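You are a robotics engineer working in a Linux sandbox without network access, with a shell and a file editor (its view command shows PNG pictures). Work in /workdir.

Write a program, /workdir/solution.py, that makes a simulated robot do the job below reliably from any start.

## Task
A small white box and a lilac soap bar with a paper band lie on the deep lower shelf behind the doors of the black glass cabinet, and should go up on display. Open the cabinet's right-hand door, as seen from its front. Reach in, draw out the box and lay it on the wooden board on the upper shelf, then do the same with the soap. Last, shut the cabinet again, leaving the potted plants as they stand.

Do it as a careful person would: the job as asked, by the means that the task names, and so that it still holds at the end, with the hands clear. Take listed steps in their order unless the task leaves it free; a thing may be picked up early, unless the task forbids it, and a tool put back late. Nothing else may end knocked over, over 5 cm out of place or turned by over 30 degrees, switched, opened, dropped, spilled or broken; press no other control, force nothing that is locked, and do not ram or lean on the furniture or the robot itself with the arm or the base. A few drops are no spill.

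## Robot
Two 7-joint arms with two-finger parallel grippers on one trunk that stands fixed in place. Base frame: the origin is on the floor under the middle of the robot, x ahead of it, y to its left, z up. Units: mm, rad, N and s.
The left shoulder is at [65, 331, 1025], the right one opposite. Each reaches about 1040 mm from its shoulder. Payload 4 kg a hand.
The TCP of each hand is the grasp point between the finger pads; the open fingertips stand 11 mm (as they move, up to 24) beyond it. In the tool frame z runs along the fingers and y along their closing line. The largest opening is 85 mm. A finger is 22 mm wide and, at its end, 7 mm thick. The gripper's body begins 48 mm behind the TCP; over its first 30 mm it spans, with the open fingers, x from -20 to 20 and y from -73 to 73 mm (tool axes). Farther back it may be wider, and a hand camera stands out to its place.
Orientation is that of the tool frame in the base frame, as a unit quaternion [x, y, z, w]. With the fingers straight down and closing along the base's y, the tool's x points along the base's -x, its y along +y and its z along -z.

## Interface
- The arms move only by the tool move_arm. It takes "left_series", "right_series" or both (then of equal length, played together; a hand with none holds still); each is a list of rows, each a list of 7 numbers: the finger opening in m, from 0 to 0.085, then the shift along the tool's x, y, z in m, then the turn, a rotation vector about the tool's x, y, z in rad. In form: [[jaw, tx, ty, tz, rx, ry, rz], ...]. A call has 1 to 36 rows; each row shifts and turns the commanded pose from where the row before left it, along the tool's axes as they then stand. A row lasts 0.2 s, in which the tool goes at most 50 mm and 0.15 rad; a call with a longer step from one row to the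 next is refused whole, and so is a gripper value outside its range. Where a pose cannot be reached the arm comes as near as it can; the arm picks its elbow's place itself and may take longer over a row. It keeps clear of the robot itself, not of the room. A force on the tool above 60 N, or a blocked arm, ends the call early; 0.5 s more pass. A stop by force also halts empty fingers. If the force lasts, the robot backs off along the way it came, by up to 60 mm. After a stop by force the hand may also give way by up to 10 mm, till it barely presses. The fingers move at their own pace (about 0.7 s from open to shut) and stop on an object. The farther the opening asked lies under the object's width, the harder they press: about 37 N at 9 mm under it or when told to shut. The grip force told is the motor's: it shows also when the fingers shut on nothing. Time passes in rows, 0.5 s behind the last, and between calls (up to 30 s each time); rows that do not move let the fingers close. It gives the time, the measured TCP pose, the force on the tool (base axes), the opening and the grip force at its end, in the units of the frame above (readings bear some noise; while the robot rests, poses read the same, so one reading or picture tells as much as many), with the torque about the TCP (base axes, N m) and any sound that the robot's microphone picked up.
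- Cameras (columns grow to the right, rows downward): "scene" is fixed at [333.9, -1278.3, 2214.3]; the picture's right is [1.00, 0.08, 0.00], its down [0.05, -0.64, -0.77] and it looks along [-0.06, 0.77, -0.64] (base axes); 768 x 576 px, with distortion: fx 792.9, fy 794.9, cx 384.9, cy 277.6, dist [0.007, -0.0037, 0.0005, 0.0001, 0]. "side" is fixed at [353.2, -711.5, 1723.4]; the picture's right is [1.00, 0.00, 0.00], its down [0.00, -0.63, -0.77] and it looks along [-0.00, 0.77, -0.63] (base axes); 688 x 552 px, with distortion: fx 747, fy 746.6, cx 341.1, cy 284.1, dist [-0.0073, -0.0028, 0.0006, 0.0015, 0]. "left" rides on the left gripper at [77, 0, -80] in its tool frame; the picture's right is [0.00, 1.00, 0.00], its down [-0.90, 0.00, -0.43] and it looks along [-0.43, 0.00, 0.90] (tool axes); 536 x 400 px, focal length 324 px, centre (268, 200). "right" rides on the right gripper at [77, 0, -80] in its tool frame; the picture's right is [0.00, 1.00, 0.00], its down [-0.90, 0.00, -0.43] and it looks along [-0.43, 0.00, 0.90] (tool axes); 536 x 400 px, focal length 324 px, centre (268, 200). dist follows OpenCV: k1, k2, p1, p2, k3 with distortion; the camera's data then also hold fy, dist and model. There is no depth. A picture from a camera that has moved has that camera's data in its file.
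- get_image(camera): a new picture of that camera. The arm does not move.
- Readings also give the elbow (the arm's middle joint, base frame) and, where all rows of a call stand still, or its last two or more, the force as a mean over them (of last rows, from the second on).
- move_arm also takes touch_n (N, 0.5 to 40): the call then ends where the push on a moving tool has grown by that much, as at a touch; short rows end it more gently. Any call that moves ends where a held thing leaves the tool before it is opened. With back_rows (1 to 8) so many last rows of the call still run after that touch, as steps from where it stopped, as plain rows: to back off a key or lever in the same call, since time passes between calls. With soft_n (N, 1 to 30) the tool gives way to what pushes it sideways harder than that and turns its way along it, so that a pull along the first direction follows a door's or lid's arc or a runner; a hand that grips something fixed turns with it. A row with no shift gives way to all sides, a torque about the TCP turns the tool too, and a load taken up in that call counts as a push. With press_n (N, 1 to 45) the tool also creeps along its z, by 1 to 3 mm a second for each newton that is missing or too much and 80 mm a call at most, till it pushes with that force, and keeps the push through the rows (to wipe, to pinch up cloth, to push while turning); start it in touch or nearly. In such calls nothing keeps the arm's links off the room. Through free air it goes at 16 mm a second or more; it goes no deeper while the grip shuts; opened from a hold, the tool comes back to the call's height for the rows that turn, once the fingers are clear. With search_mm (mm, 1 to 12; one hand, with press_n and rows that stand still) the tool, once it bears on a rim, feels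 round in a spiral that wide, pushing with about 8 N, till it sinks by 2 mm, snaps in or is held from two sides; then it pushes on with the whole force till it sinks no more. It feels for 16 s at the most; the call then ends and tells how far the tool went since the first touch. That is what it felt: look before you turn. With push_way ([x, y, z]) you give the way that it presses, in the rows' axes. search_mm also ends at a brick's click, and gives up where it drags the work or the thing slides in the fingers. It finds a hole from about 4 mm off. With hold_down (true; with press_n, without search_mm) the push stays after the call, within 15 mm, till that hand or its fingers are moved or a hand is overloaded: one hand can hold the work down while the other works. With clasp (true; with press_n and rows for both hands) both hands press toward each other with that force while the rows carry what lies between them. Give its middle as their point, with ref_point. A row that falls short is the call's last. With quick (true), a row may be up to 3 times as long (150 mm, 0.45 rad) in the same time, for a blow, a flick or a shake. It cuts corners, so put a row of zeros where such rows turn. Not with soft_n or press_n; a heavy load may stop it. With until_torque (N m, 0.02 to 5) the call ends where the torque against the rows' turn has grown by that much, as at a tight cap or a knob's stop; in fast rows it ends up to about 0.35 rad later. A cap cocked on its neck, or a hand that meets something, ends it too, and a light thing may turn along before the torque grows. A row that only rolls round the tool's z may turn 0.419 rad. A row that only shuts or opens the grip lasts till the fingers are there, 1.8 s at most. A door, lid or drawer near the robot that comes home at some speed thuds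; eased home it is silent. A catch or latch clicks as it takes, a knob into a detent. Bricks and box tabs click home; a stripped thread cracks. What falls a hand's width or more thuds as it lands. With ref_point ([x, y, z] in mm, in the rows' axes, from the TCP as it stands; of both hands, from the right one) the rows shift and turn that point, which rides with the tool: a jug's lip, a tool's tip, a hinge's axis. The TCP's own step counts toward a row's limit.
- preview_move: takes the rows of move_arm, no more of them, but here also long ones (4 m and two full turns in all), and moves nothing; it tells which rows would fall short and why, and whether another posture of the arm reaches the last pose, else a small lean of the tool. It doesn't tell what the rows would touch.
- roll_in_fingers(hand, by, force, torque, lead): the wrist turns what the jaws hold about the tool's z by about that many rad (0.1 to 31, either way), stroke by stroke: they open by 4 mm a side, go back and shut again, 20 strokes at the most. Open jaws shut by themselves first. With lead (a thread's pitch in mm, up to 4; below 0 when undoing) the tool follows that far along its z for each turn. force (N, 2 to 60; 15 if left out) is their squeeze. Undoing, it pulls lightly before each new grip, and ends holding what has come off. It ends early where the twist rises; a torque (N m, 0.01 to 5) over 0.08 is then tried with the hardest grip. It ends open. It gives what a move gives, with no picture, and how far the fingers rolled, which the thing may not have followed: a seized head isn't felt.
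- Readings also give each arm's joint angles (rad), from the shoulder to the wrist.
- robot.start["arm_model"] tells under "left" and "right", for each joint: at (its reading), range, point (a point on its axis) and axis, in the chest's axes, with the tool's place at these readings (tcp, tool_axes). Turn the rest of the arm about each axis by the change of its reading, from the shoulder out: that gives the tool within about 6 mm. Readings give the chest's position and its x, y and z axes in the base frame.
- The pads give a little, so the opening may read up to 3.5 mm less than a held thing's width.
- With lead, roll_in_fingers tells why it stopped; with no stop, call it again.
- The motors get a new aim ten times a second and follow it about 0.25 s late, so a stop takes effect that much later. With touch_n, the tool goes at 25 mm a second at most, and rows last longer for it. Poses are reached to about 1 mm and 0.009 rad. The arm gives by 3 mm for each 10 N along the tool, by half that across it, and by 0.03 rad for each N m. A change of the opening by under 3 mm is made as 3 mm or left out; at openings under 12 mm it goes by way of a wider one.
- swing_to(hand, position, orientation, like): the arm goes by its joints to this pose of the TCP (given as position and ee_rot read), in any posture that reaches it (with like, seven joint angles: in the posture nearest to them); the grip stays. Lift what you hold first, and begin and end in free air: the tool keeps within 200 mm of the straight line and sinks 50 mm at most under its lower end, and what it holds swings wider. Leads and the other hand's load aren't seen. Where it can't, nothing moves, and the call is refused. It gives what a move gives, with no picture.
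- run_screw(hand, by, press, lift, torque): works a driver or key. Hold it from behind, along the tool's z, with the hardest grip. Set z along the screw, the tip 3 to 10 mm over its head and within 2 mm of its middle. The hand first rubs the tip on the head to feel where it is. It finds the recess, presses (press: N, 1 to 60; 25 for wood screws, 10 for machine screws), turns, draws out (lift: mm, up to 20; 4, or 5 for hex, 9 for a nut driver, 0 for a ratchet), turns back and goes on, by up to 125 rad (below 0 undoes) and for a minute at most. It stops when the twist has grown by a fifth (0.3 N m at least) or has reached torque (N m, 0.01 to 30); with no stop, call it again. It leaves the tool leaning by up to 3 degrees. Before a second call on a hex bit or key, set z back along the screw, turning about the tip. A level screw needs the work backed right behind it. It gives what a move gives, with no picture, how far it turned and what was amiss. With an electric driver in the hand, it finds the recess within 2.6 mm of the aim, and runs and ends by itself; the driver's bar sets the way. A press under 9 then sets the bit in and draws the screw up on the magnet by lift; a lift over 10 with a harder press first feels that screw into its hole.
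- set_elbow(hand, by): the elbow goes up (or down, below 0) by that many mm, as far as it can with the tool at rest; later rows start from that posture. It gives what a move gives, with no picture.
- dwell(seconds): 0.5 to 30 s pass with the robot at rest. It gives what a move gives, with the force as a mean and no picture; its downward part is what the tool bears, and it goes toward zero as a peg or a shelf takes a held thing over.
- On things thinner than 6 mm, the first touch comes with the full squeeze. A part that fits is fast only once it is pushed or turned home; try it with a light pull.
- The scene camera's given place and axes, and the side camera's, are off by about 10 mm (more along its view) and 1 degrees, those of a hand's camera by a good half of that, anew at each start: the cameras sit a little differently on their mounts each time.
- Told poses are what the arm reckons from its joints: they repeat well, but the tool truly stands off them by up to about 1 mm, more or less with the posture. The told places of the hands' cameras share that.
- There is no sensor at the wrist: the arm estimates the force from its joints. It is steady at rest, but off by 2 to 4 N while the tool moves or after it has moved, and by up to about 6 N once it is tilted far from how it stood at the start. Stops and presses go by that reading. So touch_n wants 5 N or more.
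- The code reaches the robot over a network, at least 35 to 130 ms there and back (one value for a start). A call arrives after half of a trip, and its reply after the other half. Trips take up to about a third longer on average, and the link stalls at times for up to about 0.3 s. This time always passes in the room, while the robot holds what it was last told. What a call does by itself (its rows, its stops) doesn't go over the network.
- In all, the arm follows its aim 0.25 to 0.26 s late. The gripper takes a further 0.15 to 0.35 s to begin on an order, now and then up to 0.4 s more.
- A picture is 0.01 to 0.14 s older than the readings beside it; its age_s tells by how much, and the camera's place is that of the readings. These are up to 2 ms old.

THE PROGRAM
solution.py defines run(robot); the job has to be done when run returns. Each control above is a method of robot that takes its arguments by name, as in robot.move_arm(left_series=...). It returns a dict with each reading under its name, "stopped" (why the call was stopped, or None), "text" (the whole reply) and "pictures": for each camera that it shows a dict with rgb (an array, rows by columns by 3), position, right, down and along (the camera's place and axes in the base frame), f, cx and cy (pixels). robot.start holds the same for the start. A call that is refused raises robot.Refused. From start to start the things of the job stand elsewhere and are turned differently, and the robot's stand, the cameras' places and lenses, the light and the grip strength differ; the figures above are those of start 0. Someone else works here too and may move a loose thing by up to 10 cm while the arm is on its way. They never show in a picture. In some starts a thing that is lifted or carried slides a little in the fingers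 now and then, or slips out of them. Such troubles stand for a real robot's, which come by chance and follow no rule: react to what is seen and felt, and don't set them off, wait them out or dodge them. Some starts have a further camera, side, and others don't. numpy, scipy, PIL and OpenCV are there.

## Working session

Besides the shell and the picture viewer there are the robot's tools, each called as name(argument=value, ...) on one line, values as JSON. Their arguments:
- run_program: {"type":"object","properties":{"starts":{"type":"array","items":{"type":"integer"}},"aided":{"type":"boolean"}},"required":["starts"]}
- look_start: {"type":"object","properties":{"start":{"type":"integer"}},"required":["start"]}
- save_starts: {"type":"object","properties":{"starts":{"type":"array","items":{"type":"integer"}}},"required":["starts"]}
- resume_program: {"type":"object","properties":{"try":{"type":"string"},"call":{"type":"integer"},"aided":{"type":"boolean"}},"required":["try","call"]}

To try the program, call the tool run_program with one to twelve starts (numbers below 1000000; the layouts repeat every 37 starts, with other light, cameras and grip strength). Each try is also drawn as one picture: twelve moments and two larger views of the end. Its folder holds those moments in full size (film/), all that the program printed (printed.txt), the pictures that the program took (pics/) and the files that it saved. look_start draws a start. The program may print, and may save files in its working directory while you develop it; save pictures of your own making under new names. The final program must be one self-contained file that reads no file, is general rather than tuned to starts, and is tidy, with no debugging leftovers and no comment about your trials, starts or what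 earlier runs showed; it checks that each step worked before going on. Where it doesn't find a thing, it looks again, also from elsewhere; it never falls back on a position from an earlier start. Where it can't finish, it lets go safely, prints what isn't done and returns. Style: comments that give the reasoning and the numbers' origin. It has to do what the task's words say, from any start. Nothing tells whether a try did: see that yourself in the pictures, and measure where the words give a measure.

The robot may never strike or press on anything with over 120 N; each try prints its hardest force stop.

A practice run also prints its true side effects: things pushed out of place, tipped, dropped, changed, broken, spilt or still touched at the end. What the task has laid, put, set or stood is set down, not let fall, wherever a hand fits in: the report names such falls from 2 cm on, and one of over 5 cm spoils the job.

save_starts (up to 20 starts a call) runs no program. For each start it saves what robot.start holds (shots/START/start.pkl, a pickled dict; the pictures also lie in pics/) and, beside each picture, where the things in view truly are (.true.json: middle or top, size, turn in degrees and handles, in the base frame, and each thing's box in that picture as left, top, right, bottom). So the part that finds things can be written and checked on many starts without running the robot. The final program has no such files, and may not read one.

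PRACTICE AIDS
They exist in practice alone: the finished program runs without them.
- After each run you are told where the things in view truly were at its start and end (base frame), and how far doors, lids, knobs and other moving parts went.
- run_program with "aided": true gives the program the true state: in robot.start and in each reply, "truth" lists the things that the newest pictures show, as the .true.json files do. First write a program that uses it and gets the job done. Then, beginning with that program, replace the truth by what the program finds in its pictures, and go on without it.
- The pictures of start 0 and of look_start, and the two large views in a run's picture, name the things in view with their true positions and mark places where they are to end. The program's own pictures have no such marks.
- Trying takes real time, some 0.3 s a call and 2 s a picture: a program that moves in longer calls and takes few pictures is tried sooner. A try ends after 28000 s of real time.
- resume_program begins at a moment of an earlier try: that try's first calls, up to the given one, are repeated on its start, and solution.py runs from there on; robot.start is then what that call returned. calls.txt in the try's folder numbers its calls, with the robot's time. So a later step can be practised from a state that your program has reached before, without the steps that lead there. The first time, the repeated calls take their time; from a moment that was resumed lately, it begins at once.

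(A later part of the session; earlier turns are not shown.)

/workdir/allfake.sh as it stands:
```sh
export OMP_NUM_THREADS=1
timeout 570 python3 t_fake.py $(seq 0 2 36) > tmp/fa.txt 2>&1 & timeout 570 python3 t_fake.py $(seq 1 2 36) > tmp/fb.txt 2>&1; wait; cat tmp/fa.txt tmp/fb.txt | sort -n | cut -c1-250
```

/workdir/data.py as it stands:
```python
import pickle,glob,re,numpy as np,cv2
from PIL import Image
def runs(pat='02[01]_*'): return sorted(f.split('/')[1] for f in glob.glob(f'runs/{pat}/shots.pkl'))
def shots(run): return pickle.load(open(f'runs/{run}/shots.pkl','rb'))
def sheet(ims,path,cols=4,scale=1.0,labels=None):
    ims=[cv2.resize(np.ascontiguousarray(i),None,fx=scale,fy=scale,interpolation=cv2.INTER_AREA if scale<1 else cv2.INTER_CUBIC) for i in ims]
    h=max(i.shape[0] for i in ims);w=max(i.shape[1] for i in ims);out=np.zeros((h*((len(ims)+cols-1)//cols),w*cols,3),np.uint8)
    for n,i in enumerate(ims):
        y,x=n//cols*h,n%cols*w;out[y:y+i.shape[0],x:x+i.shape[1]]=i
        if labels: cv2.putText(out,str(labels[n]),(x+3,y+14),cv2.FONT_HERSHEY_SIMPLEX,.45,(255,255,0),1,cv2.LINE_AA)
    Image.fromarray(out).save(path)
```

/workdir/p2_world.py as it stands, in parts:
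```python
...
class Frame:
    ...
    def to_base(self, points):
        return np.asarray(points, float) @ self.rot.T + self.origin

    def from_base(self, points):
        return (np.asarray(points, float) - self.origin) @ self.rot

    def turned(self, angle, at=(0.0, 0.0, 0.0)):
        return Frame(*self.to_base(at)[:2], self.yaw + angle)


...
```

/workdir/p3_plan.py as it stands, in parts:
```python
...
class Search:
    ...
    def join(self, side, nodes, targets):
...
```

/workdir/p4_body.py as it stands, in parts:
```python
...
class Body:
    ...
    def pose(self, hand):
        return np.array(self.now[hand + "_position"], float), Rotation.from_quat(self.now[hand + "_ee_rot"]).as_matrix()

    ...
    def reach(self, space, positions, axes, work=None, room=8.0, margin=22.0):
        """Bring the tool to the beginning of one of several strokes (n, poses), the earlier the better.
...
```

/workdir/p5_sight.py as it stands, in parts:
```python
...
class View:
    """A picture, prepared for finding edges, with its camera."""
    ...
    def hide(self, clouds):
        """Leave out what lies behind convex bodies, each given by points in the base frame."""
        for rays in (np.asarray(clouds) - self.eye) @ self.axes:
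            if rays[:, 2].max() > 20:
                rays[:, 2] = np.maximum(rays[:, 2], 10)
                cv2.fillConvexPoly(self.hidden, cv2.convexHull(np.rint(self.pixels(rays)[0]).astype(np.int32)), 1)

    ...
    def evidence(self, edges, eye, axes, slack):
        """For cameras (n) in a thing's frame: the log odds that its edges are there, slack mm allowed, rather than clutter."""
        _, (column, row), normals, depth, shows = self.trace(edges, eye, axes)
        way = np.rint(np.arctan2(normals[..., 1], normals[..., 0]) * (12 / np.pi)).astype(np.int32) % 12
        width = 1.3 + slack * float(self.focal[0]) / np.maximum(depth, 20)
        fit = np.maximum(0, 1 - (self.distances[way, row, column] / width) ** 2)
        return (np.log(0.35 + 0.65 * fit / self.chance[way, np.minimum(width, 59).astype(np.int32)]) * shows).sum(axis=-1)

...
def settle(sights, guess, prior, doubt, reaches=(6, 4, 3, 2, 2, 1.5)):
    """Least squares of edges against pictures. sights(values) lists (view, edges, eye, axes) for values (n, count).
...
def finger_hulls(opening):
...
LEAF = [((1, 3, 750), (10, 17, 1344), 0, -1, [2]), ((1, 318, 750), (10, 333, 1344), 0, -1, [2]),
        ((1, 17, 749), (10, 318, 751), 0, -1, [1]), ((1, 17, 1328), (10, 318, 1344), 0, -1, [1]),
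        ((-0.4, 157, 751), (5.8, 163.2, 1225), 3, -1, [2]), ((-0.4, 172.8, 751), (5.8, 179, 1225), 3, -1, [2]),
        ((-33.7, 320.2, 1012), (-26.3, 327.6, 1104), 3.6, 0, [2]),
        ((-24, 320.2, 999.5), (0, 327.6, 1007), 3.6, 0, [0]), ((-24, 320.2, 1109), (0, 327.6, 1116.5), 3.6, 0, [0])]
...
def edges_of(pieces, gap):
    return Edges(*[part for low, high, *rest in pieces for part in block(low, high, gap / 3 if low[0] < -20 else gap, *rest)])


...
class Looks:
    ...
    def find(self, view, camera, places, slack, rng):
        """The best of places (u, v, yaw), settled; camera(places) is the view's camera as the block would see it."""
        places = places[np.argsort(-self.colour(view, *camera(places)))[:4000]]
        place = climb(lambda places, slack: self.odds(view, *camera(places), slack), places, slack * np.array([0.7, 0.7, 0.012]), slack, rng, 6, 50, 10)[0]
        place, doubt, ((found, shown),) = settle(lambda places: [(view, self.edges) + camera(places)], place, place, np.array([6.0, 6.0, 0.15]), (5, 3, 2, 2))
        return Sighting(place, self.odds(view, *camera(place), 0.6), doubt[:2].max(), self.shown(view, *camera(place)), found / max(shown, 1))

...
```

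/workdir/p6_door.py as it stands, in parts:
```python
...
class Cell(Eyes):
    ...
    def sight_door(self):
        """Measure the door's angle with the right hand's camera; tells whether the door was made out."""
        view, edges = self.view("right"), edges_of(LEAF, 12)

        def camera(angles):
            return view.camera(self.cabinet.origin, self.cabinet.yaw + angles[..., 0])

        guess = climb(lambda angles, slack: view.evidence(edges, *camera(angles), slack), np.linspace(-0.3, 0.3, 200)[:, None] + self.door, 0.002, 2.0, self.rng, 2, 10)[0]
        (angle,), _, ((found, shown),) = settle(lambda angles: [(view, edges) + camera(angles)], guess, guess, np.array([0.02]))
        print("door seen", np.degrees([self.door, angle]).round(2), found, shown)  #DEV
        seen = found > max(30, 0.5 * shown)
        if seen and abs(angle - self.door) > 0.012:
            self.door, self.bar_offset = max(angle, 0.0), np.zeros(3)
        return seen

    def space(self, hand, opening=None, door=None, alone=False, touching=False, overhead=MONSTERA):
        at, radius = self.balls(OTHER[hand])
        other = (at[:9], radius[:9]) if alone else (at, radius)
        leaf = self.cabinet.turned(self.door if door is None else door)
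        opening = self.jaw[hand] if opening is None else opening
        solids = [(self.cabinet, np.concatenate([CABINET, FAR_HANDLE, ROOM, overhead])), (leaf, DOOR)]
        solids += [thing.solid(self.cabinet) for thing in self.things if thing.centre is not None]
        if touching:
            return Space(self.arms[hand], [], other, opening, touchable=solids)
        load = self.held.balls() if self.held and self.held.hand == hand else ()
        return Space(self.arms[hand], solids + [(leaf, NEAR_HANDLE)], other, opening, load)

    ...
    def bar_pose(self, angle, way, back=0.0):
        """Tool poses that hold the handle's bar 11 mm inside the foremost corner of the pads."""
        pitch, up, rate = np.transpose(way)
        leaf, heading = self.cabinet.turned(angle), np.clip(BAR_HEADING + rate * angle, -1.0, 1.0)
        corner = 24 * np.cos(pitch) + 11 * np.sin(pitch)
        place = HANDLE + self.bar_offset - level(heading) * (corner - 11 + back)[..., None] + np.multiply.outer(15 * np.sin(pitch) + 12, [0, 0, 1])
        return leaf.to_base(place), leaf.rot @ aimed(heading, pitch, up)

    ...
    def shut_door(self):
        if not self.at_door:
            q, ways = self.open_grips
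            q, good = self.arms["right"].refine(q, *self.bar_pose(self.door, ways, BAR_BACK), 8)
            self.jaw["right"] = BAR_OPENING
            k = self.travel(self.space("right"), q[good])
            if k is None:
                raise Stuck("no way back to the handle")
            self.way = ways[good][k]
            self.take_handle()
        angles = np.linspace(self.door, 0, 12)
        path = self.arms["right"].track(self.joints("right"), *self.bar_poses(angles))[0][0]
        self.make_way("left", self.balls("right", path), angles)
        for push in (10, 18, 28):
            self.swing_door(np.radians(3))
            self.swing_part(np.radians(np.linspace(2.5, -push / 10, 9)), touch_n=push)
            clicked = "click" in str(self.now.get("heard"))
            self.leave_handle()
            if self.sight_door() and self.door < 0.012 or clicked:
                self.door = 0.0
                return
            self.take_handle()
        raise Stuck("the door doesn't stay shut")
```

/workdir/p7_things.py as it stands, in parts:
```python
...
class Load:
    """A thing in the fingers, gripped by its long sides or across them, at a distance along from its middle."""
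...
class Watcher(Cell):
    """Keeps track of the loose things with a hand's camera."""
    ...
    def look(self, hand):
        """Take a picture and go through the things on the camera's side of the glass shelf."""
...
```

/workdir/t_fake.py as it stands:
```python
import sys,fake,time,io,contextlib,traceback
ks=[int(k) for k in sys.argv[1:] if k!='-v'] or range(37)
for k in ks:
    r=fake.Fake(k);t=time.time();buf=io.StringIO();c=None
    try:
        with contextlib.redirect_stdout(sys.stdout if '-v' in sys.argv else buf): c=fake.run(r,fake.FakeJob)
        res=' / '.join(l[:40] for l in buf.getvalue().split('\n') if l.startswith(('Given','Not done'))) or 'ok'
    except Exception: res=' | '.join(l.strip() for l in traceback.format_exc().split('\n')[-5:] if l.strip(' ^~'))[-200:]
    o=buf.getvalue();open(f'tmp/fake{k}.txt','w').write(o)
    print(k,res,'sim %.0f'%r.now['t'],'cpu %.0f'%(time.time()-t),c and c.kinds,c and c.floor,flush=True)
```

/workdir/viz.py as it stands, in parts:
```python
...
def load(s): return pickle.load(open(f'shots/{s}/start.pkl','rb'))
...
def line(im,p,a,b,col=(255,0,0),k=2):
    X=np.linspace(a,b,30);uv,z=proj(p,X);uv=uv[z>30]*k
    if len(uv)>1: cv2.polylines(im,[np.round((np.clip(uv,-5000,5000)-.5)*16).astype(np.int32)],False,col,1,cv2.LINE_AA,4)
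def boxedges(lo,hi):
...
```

View /workdir/runs/023_start34/film.png

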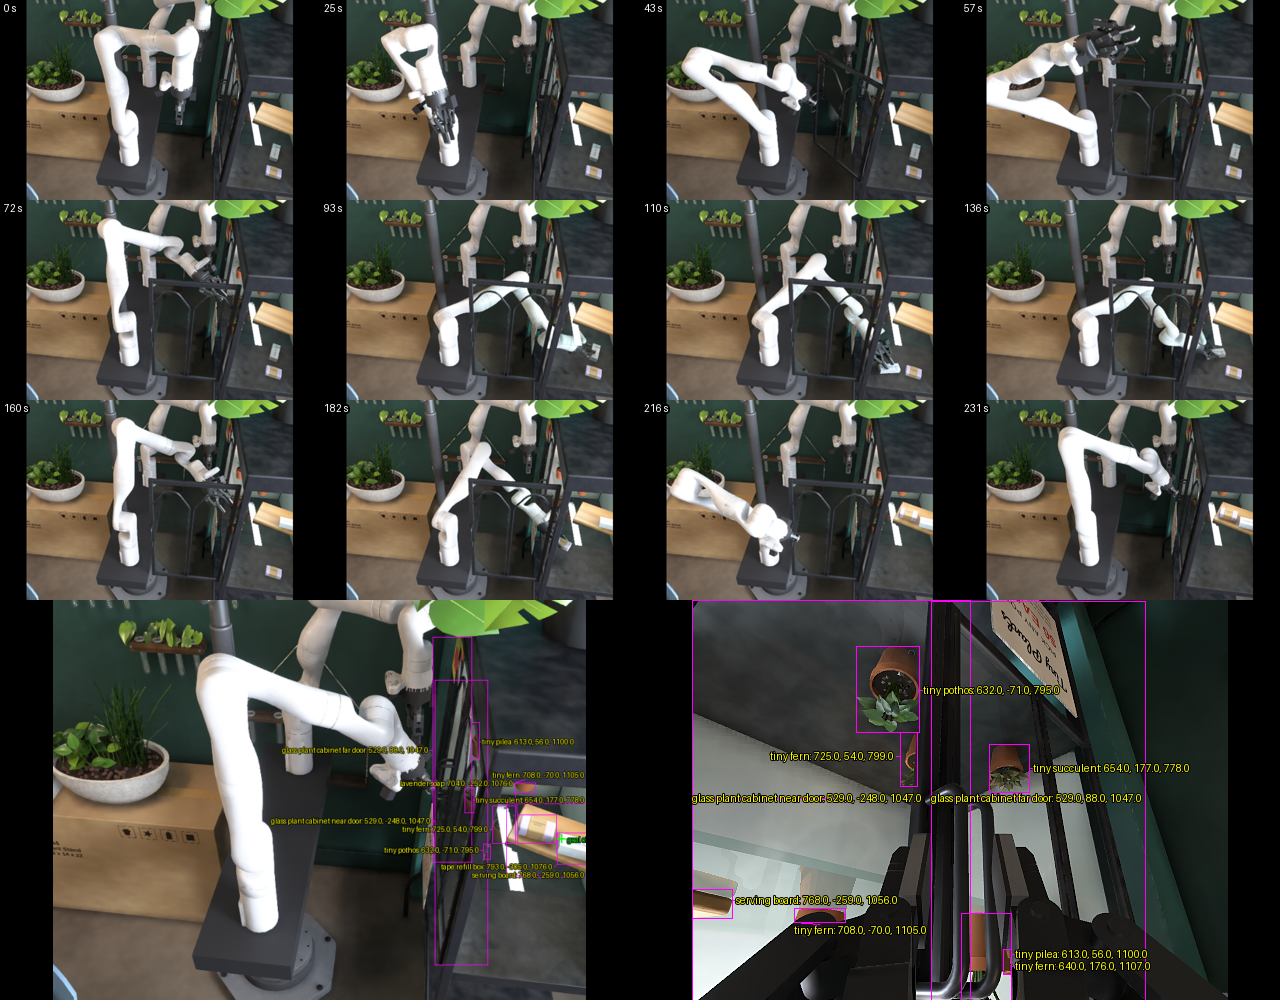

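```bash
cd /workdir && cat > show.py <<'EOF'
"""show.py run i j k...: pictures with the estimates drawn in (green: after, red: truth)"""
import sys,data,viz
from p7_things import *
def overlay(sh,k=1.5):
    p=dict(sh['pic']);e,A=sh['eye'];p.update(position=e,right=A[:,0],down=A[:,1],along=A[:,2]);im=cv2.resize(np.ascontiguousarray(p['rgb']),None,fx=k,fy=k,interpolation=cv2.INTER_CUBIC)
    def box(F,z,size,col):
        for a,b in viz.boxedges(-np.array(size)/2,np.array(size)/2): viz.line(im,p,F.to_base(a+[0,0,z]),F.to_base(b+[0,0,z]),col,k)
    if sh['cab']:
        cab=Frame(*sh['cab'])
        for n,(c,y,size) in sh.get('after',{}).items():
            if c is not None: box(cab.turned(y,c),c[2],size,(0,255,0))
        if sh['tag']!='look':
            for lo,hi,*_ in LEAF:
                for a,b in viz.boxedges(lo,hi): viz.line(im,p,*cab.turned(sh['door']).to_base([a,b]),(0,255,0),k)
    return im
if __name__=='__main__':
    ims=[];labels=[]
    for a in sys.argv[1:]:
        if '_' in a: S=data.shots(a);r=a;continue
        sh=S[int(a.rstrip('r'))];ims.append(cv2.resize(sh['pic']['rgb'],None,fx=1.5,fy=1.5) if a.endswith('r') else overlay(sh));labels.append(r+' '+a)
        print(a,sh['tag'],[t['now'] for t in sh['truth'] or [] if 'near door' in t['name']])
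    data.sheet(ims,'tmp/s.png',2 if len(ims)<5 else 3,1.0 if len(ims)<5 else .667,labels)
EOF
python3 show.py 023_start5 13 13r 023_start34 15 15r; grep LOST runs/023_start5/dev.txt
```

```text
13 look [90.0]
13r look [90.0]
15 view [90.1]
15r view [90.1]
     board LOST Sighting(place=array([214.5, 160. ,   0.6]), odds=np.float64(51.74090337753296), doubt=np.float64(0.16216569252355684), shown=np.float64(0.8541666666666666), found=np.float64(0.5609756097560976))
```

View /workdir/tmp/s.png

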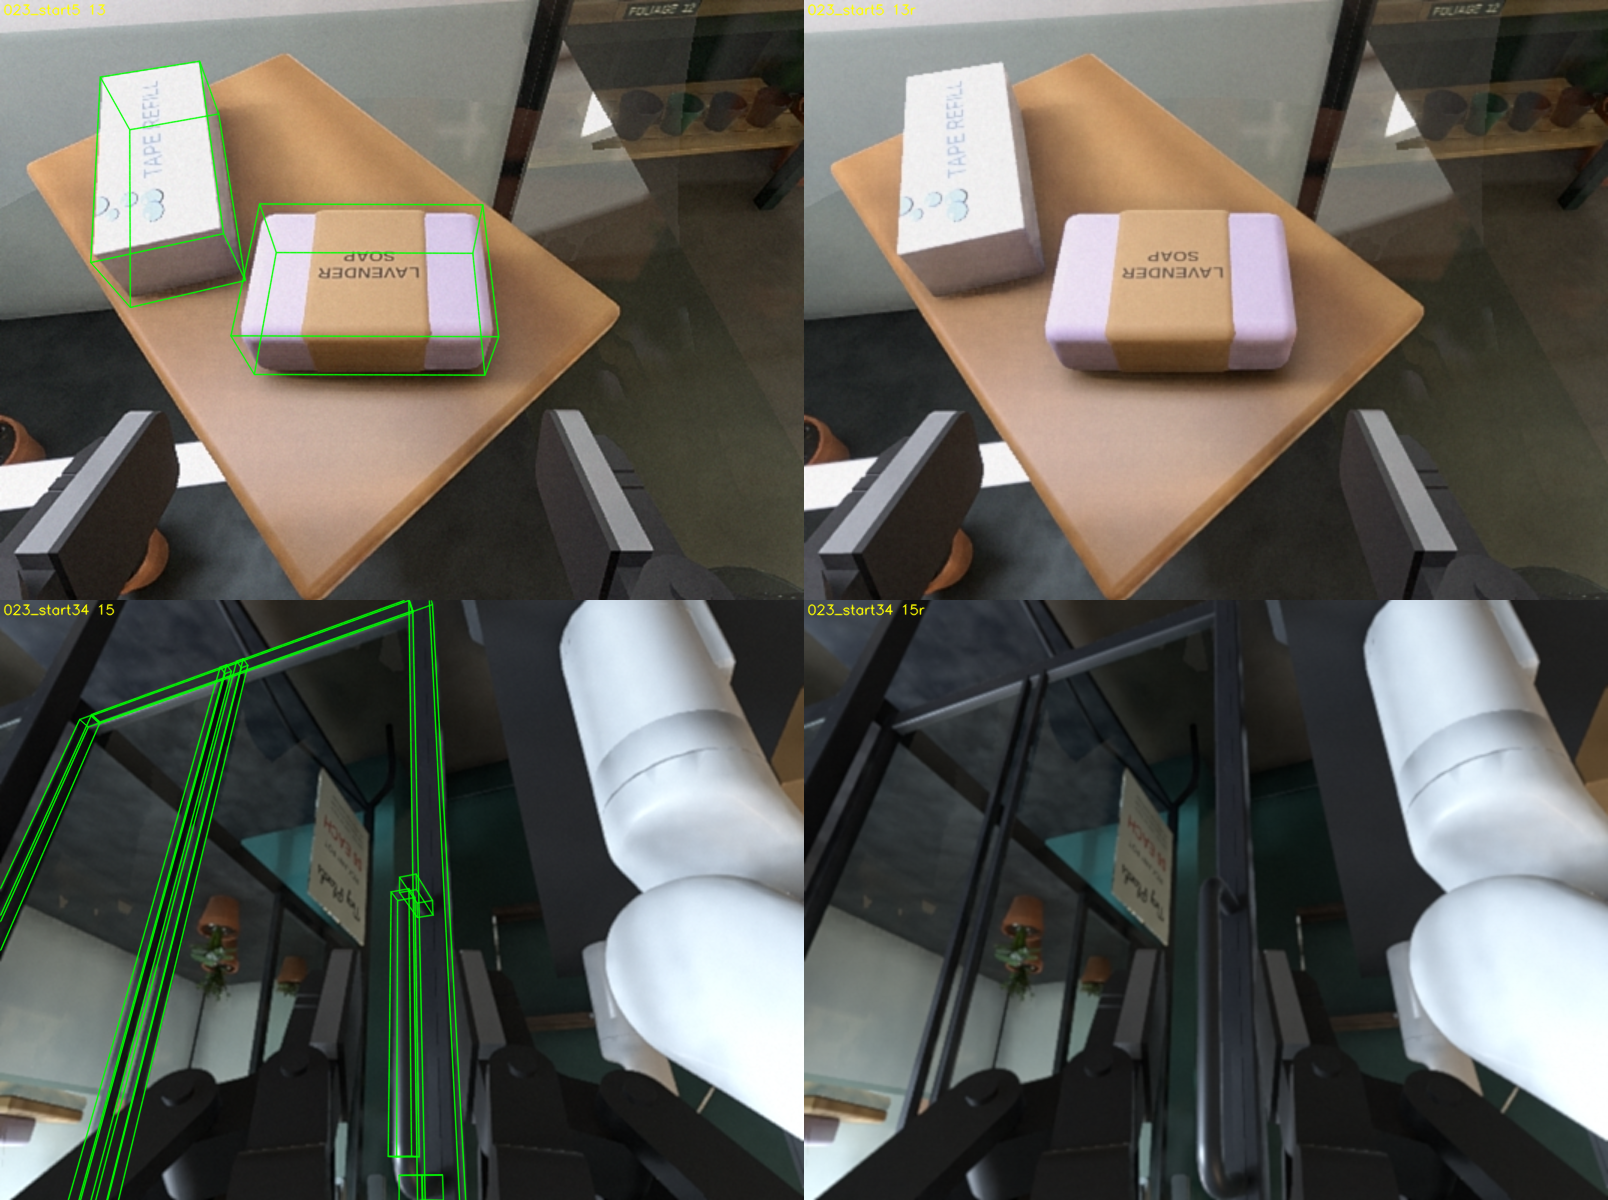

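```bash
cd /workdir && cat > tmp/d1.py <<'EOF'
import sys;sys.path.insert(0,'.')
import data
from p7_things import *
np.set_printoptions(suppress=True,linewidth=200,precision=1)
def mk(sh):
    v=View(sh['pic']);v.eye,v.axes=sh['eye'];p,R=sh['pose'];v.hide(finger_hulls(sh['width'])@R.T+p);return v
for r in sys.argv[1:]:
  for i,sh in enumerate(data.shots(r)):
    if sh['tag']!='view' or sh['hand']!='right' or i==0: continue
    v=mk(sh);cab=Frame(*sh['cab']);E=edges_of(LEAF,12);A=sh['door']+np.radians([-8,-5,-3,-2,-1.5,-1,-.5,0,.5,1,1.5,2,3,5,8])
    print(r,i,np.degrees(sh['door']).round(1))
    for sl in (.3,1,2): print('  ',sl,v.evidence(E,*v.camera(cab.origin,cab.yaw+A),sl).round())
EOF
python3 tmp/d1.py 023_start34 023_start5
```

```text
023_start34 15 90.0
   0.3 [ -26.  -65.  -16.  111.  158.  177.  167.  213.    5.   33.   98.  -54.   38. -172. -110.]
   1 [  9.  38. 137. 179. 236. 287. 251. 257. 187. 119. 118.  92.  75. -96. -82.]
   2 [ 51. 124. 225. 264. 322. 318. 315. 291. 265. 192. 159. 132. 120. -35. -64.]
023_start34 16 0.0
   0.3 [-58.  20.  -5. -18.  29. -79. -61. 135.  39. -69.  23.  19. -60. -13. -52.]
   1 [-53.  18.  11.   1.  30. -30.  -4. 126.  73.  10.  28.  58. -33.  -2. -25.]
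   2 [-47.  19.  28.  28.  34.  12.  67. 119. 102.  53.  55.  76. -13.   4.  -6.]
023_start5 16 0.0
   0.3 [-53.  38.  23.  -3. -16. -59.  26. 147. -38.  -6.  18.  67. -30. -21. -41.]
   1 [-52.  29.  45.   4.  26. -13.  83. 128.  31.  16.  48.  71. -18.   2. -20.]
   2 [-49.  21.  42.  23.  39.  32.  96. 111.  77.  45.  70.  68.   2.  11. -14.]
```

```bash
cd /workdir && python3 - <<'EOF'
s=open('p6_door.py').read()
a=s.index("        view, edges = self.view(\"right\"), edges_of(LEAF, 12)");b=s.index("    def space(self")
s=s[:a]+'''        view, changes = self.view("right"), np.linspace(-0.3, 0.3, 401)
        odds = view.evidence(edges_of(LEAF, 12), *view.camera(self.cabinet.origin, self.cabinet.yaw + self.door + changes), 0.5)
        change = changes[np.argmax(odds - 25 * (np.abs(changes) > 0.012))]
        print("door seen %.1f change %.1f odds %.0f next %.0f" % (np.degrees(self.door), np.degrees(change), odds.max(), odds[np.abs(changes - change) > 0.02].max()))  #DEV
        if odds.max() > 70 and abs(change) > 0.012:
            self.door, self.bar_offset = max(self.door + change, 0.0), np.zeros(3)
        return odds.max() > 70

'''+s[b:]
s=s.replace('''                self.door = 0.0
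                return
''','''                self.door = 0.0
                positions, axes = self.bar_pose(0.0, np.tile(self.way, (4, 1)), np.array([130.0, 110.0, 90.0, 70.0]))
                self.reach(self.space("right"), positions[:, None], axes[:, None])
                return
''')
open('p6_door.py','w').write(s)
s=open('p5_sight.py').read()
s=s.replace('''        place, doubt, ((found, shown),) = settle(lambda places: [(view, self.edges) + camera(places)], place, place, np.array([6.0, 6.0, 0.15]), (5, 3, 2, 2))
''','''        reaches = np.maximum([5, 3, 2, 2], min(700 / np.linalg.norm(camera(place)[0]), 4))
        place, doubt, ((found, shown),) = settle(lambda places: [(view, self.edges) + camera(places)], place, place, np.array([6.0, 6.0, 0.15]), reaches)
''')
open('p5_sight.py','w').write(s)
s=open('t_fake.py').read()
s=s.replace("c and c.floor,","c and c.floor,c and (c.cabinet.from_base(c.pose('right')[0])-fake.HANDLE).round(),")
open('t_fake.py','w').write(s)
EOF
cat > replay.py <<'EOF'
"""Replays the look pictures of devjob runs through Watcher.look, from the state known before each."""
import sys,time,data,viz
from p7_things import *
np.set_printoptions(suppress=True,linewidth=200,precision=1)
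class Rep:
    def __init__(s,k): s.start=viz.load(k%37)
class W(Watcher):
    def note(s,thing,*a): s.notes.append((thing,)+a)
    def view(s,camera,picture=None):
        sh=s.sh;v=View(sh['pic']);v.eye,v.axes=sh['eye'];p,R=sh['pose'];v.hide(finger_hulls(min(85,sh['width']))@R.T+p);return v
def setup(w,sh):
    w.now=dict(w.now);h=sh['hand'];w.sh=sh;w.cabinet=Frame(*sh['cab']);w.notes=[];w.held=None
    w.now[h+'_position']=sh['pose'][0];w.now[h+'_ee_rot']=Rotation.from_matrix(sh['pose'][1]).as_quat()
    for t in w.things: t.centre,t.yaw=sh['known'][t.name][:2]
    if sh['held']: w.held=Load(getattr(w,sh['held'][0]),h,bool(sh['held'][2]),-sh['held'][1][0])
def looks(runs):
  for r in runs:
    w=W(Rep(int(r[9:])))
    for i,sh in enumerate(data.shots(r)):
        if sh['tag']!='look': continue
        setup(w,sh);w.look(sh['hand']);yield r,i,sh,w
if __name__=='__main__':
  for r,i,sh,w in looks(sys.argv[1:]):
    T={t['name'].split()[-1]:t for t in sh['truth'] or []};out=[]
    for th,(b,*_),near,sure in w.notes:
        if not sure: continue
        o='%s o%.0f f%.2f'%(th.name,b.odds,b.found)
        if th.name in T: o+=' %s'%((w.cabinet.to_base(th.centre)-T[th.name]['centre'])@w.cabinet.rot)
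        out.append(o)
    print(r[9:],i,' | '.join(out))
EOF
export OMP_NUM_THREADS=1; python3 replay.py 023_start5 > tmp/ra.txt; cat tmp/ra.txt; bash allfake.sh | sed 's/\[.*s tilt.*\] \[/[/' | cut -c1-70 | paste - - 
```

```text
5 1 board o106 f1.00 [-3.1 -0.1  0. ]
5 2 box o112 f1.00 [-2.6 -1.5  0. ] | soap o153 f1.00 [-2.2  0.   0. ]
5 3 box o82 f1.00 [-2.  -0.3  0. ] | soap o97 f1.00 [-1.7  0.6  0. ]
5 4 box o72 f1.00 [-1.4 -0.5  0. ] | soap o48 f1.00 [-1.6  0.6  0. ]
5 5 box o74 f1.00 [-1.5 -0.6  0. ] | soap o83 f1.00 [-2.   0.7  0. ]
5 6 box o66 f0.97 [-1.  -0.4  0. ] | soap o145 f0.97 [-3.   0.2  0. ]
5 7 box o99 f0.98 [-1.3 -0.5  0. ] | soap o119 f0.98 [-4.1  0.6  0. ]
5 8 board o32 f1.00 [-0.8 -0.4  0. ]
5 9 board o44 f1.00 [-2.6 -1.   0. ] | box o87 f0.98 [-0.7 -0.7  0. ]
5 10 soap o161 f0.97 [-3.3 -0.2  0. ]
5 11 soap o146 f1.00 [-1.2 -0.3  0. ]
5 12 board o51 f1.00 [-1.7 -0.8  0. ] | box o70 f0.95 [-1.7 -1.9  0. ]
5 13 board o53 f0.88 [-1.6 -0.6  0. ] | box o76 f0.96 [-5.5 -2.5  0. ] | soap o117 f0.99 [-1.6 -0.2  0. ]
5 14 board o90 f1.00 [-3.3 -0.6  0. ] | box o92 f0.94 [-5.8 -1.6  0. ] | soap o149 f0.96 [-2.4 -0.1  0. ]
5 15 board o87 f1.00 [-3.3 -0.6  0. ] | box o96 f0.90 [-6.3 -1.8  0. ] | soap o151 f0.94 [-2.5 -0.3  0. ]
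0 ok sim 174 cpu 15 dgg [-102. -103.   20.]	1 ok sim 141 cpu 11 dgg [-103. -102.   21.]
2 ok sim 151 cpu 15 gg [-102. -103.   21.]	3 ok sim 133 cpu 12 gg [-102. -103.   20.]
4 ok sim 146 cpu 11 dg~g [-102. -103.   21.]	5 ok sim 176 cpu 14 ddgg [-102. -102.   22.]
6 ok sim 193 cpu 22 ddgg [-100. -100.   24.]	7 ok sim 174 cpu 20 dgdg [-103. -102.   21.]
8 ok sim 173 cpu 18 ddgdg [-102. -103.   21.]	9 ok sim 152 cpu 14 dgg [-103. -102.   20.]
10 ok sim 195 cpu 18 gdg [-101. -101.   24.]	11 ok sim 175 cpu 13 ddgg [-58. -58.  24.]
12 ok sim 163 cpu 13 dgdg [-100. -100.   24.]	13 ok sim 204 cpu 25 ddgdg [-58. -58.  24.]
14 ok sim 180 cpu 17 dgdg [-102. -101.   22.]	15 ok sim 174 cpu 14 gg [-101. -100.   24.]
16 ok sim 179 cpu 29 gg [-103. -102.   21.]	17 ok sim 136 cpu 11 gdg [-60. -59.  22.]
18 ok sim 156 cpu 17 gg [-102. -103.   20.]	19 ok sim 162 cpu 23 dgdg [-102. -101.   22.]
20 ok sim 148 cpu 11 ddgg [-103. -102.   20.]	21 ok sim 151 cpu 16 dgg [-60. -59.  22.]
22 ok sim 150 cpu 12 gdg [-103. -102.   20.]	23 ok sim 130 cpu 11 gg [-103. -102.   21.]
24 ok sim 163 cpu 13 dgg [-101. -100.   24.]	25 ok sim 154 cpu 16 dgg [-103. -102.   20.]
26 ok sim 176 cpu 18 dgg [-102. -101.   22.]	27 ok sim 148 cpu 12 dgg [-103. -102.   20.]
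28 ok sim 142 cpu 12 dgdg [-103. -102.   20.]	29 ok sim 184 cpu 19 dgdg [-102. -101.   22.]
30 ok sim 143 cpu 14 gg [-103. -102.   20.]	31 ok sim 182 cpu 17 gdg [-101. -101.   24.]
32 ok sim 121 cpu 8 gg [-103. -102.   20.]	33 ok sim 165 cpu 15 dgg [-103. -102.   20.]
34 ok sim 215 cpu 20 ddgg [-101. -100.   24.]	35 ok sim 177 cpu 15 dgg [-87. -86.  24.]
36 ok sim 199 cpu 20 gdg [-100. -100.   24.]	
```

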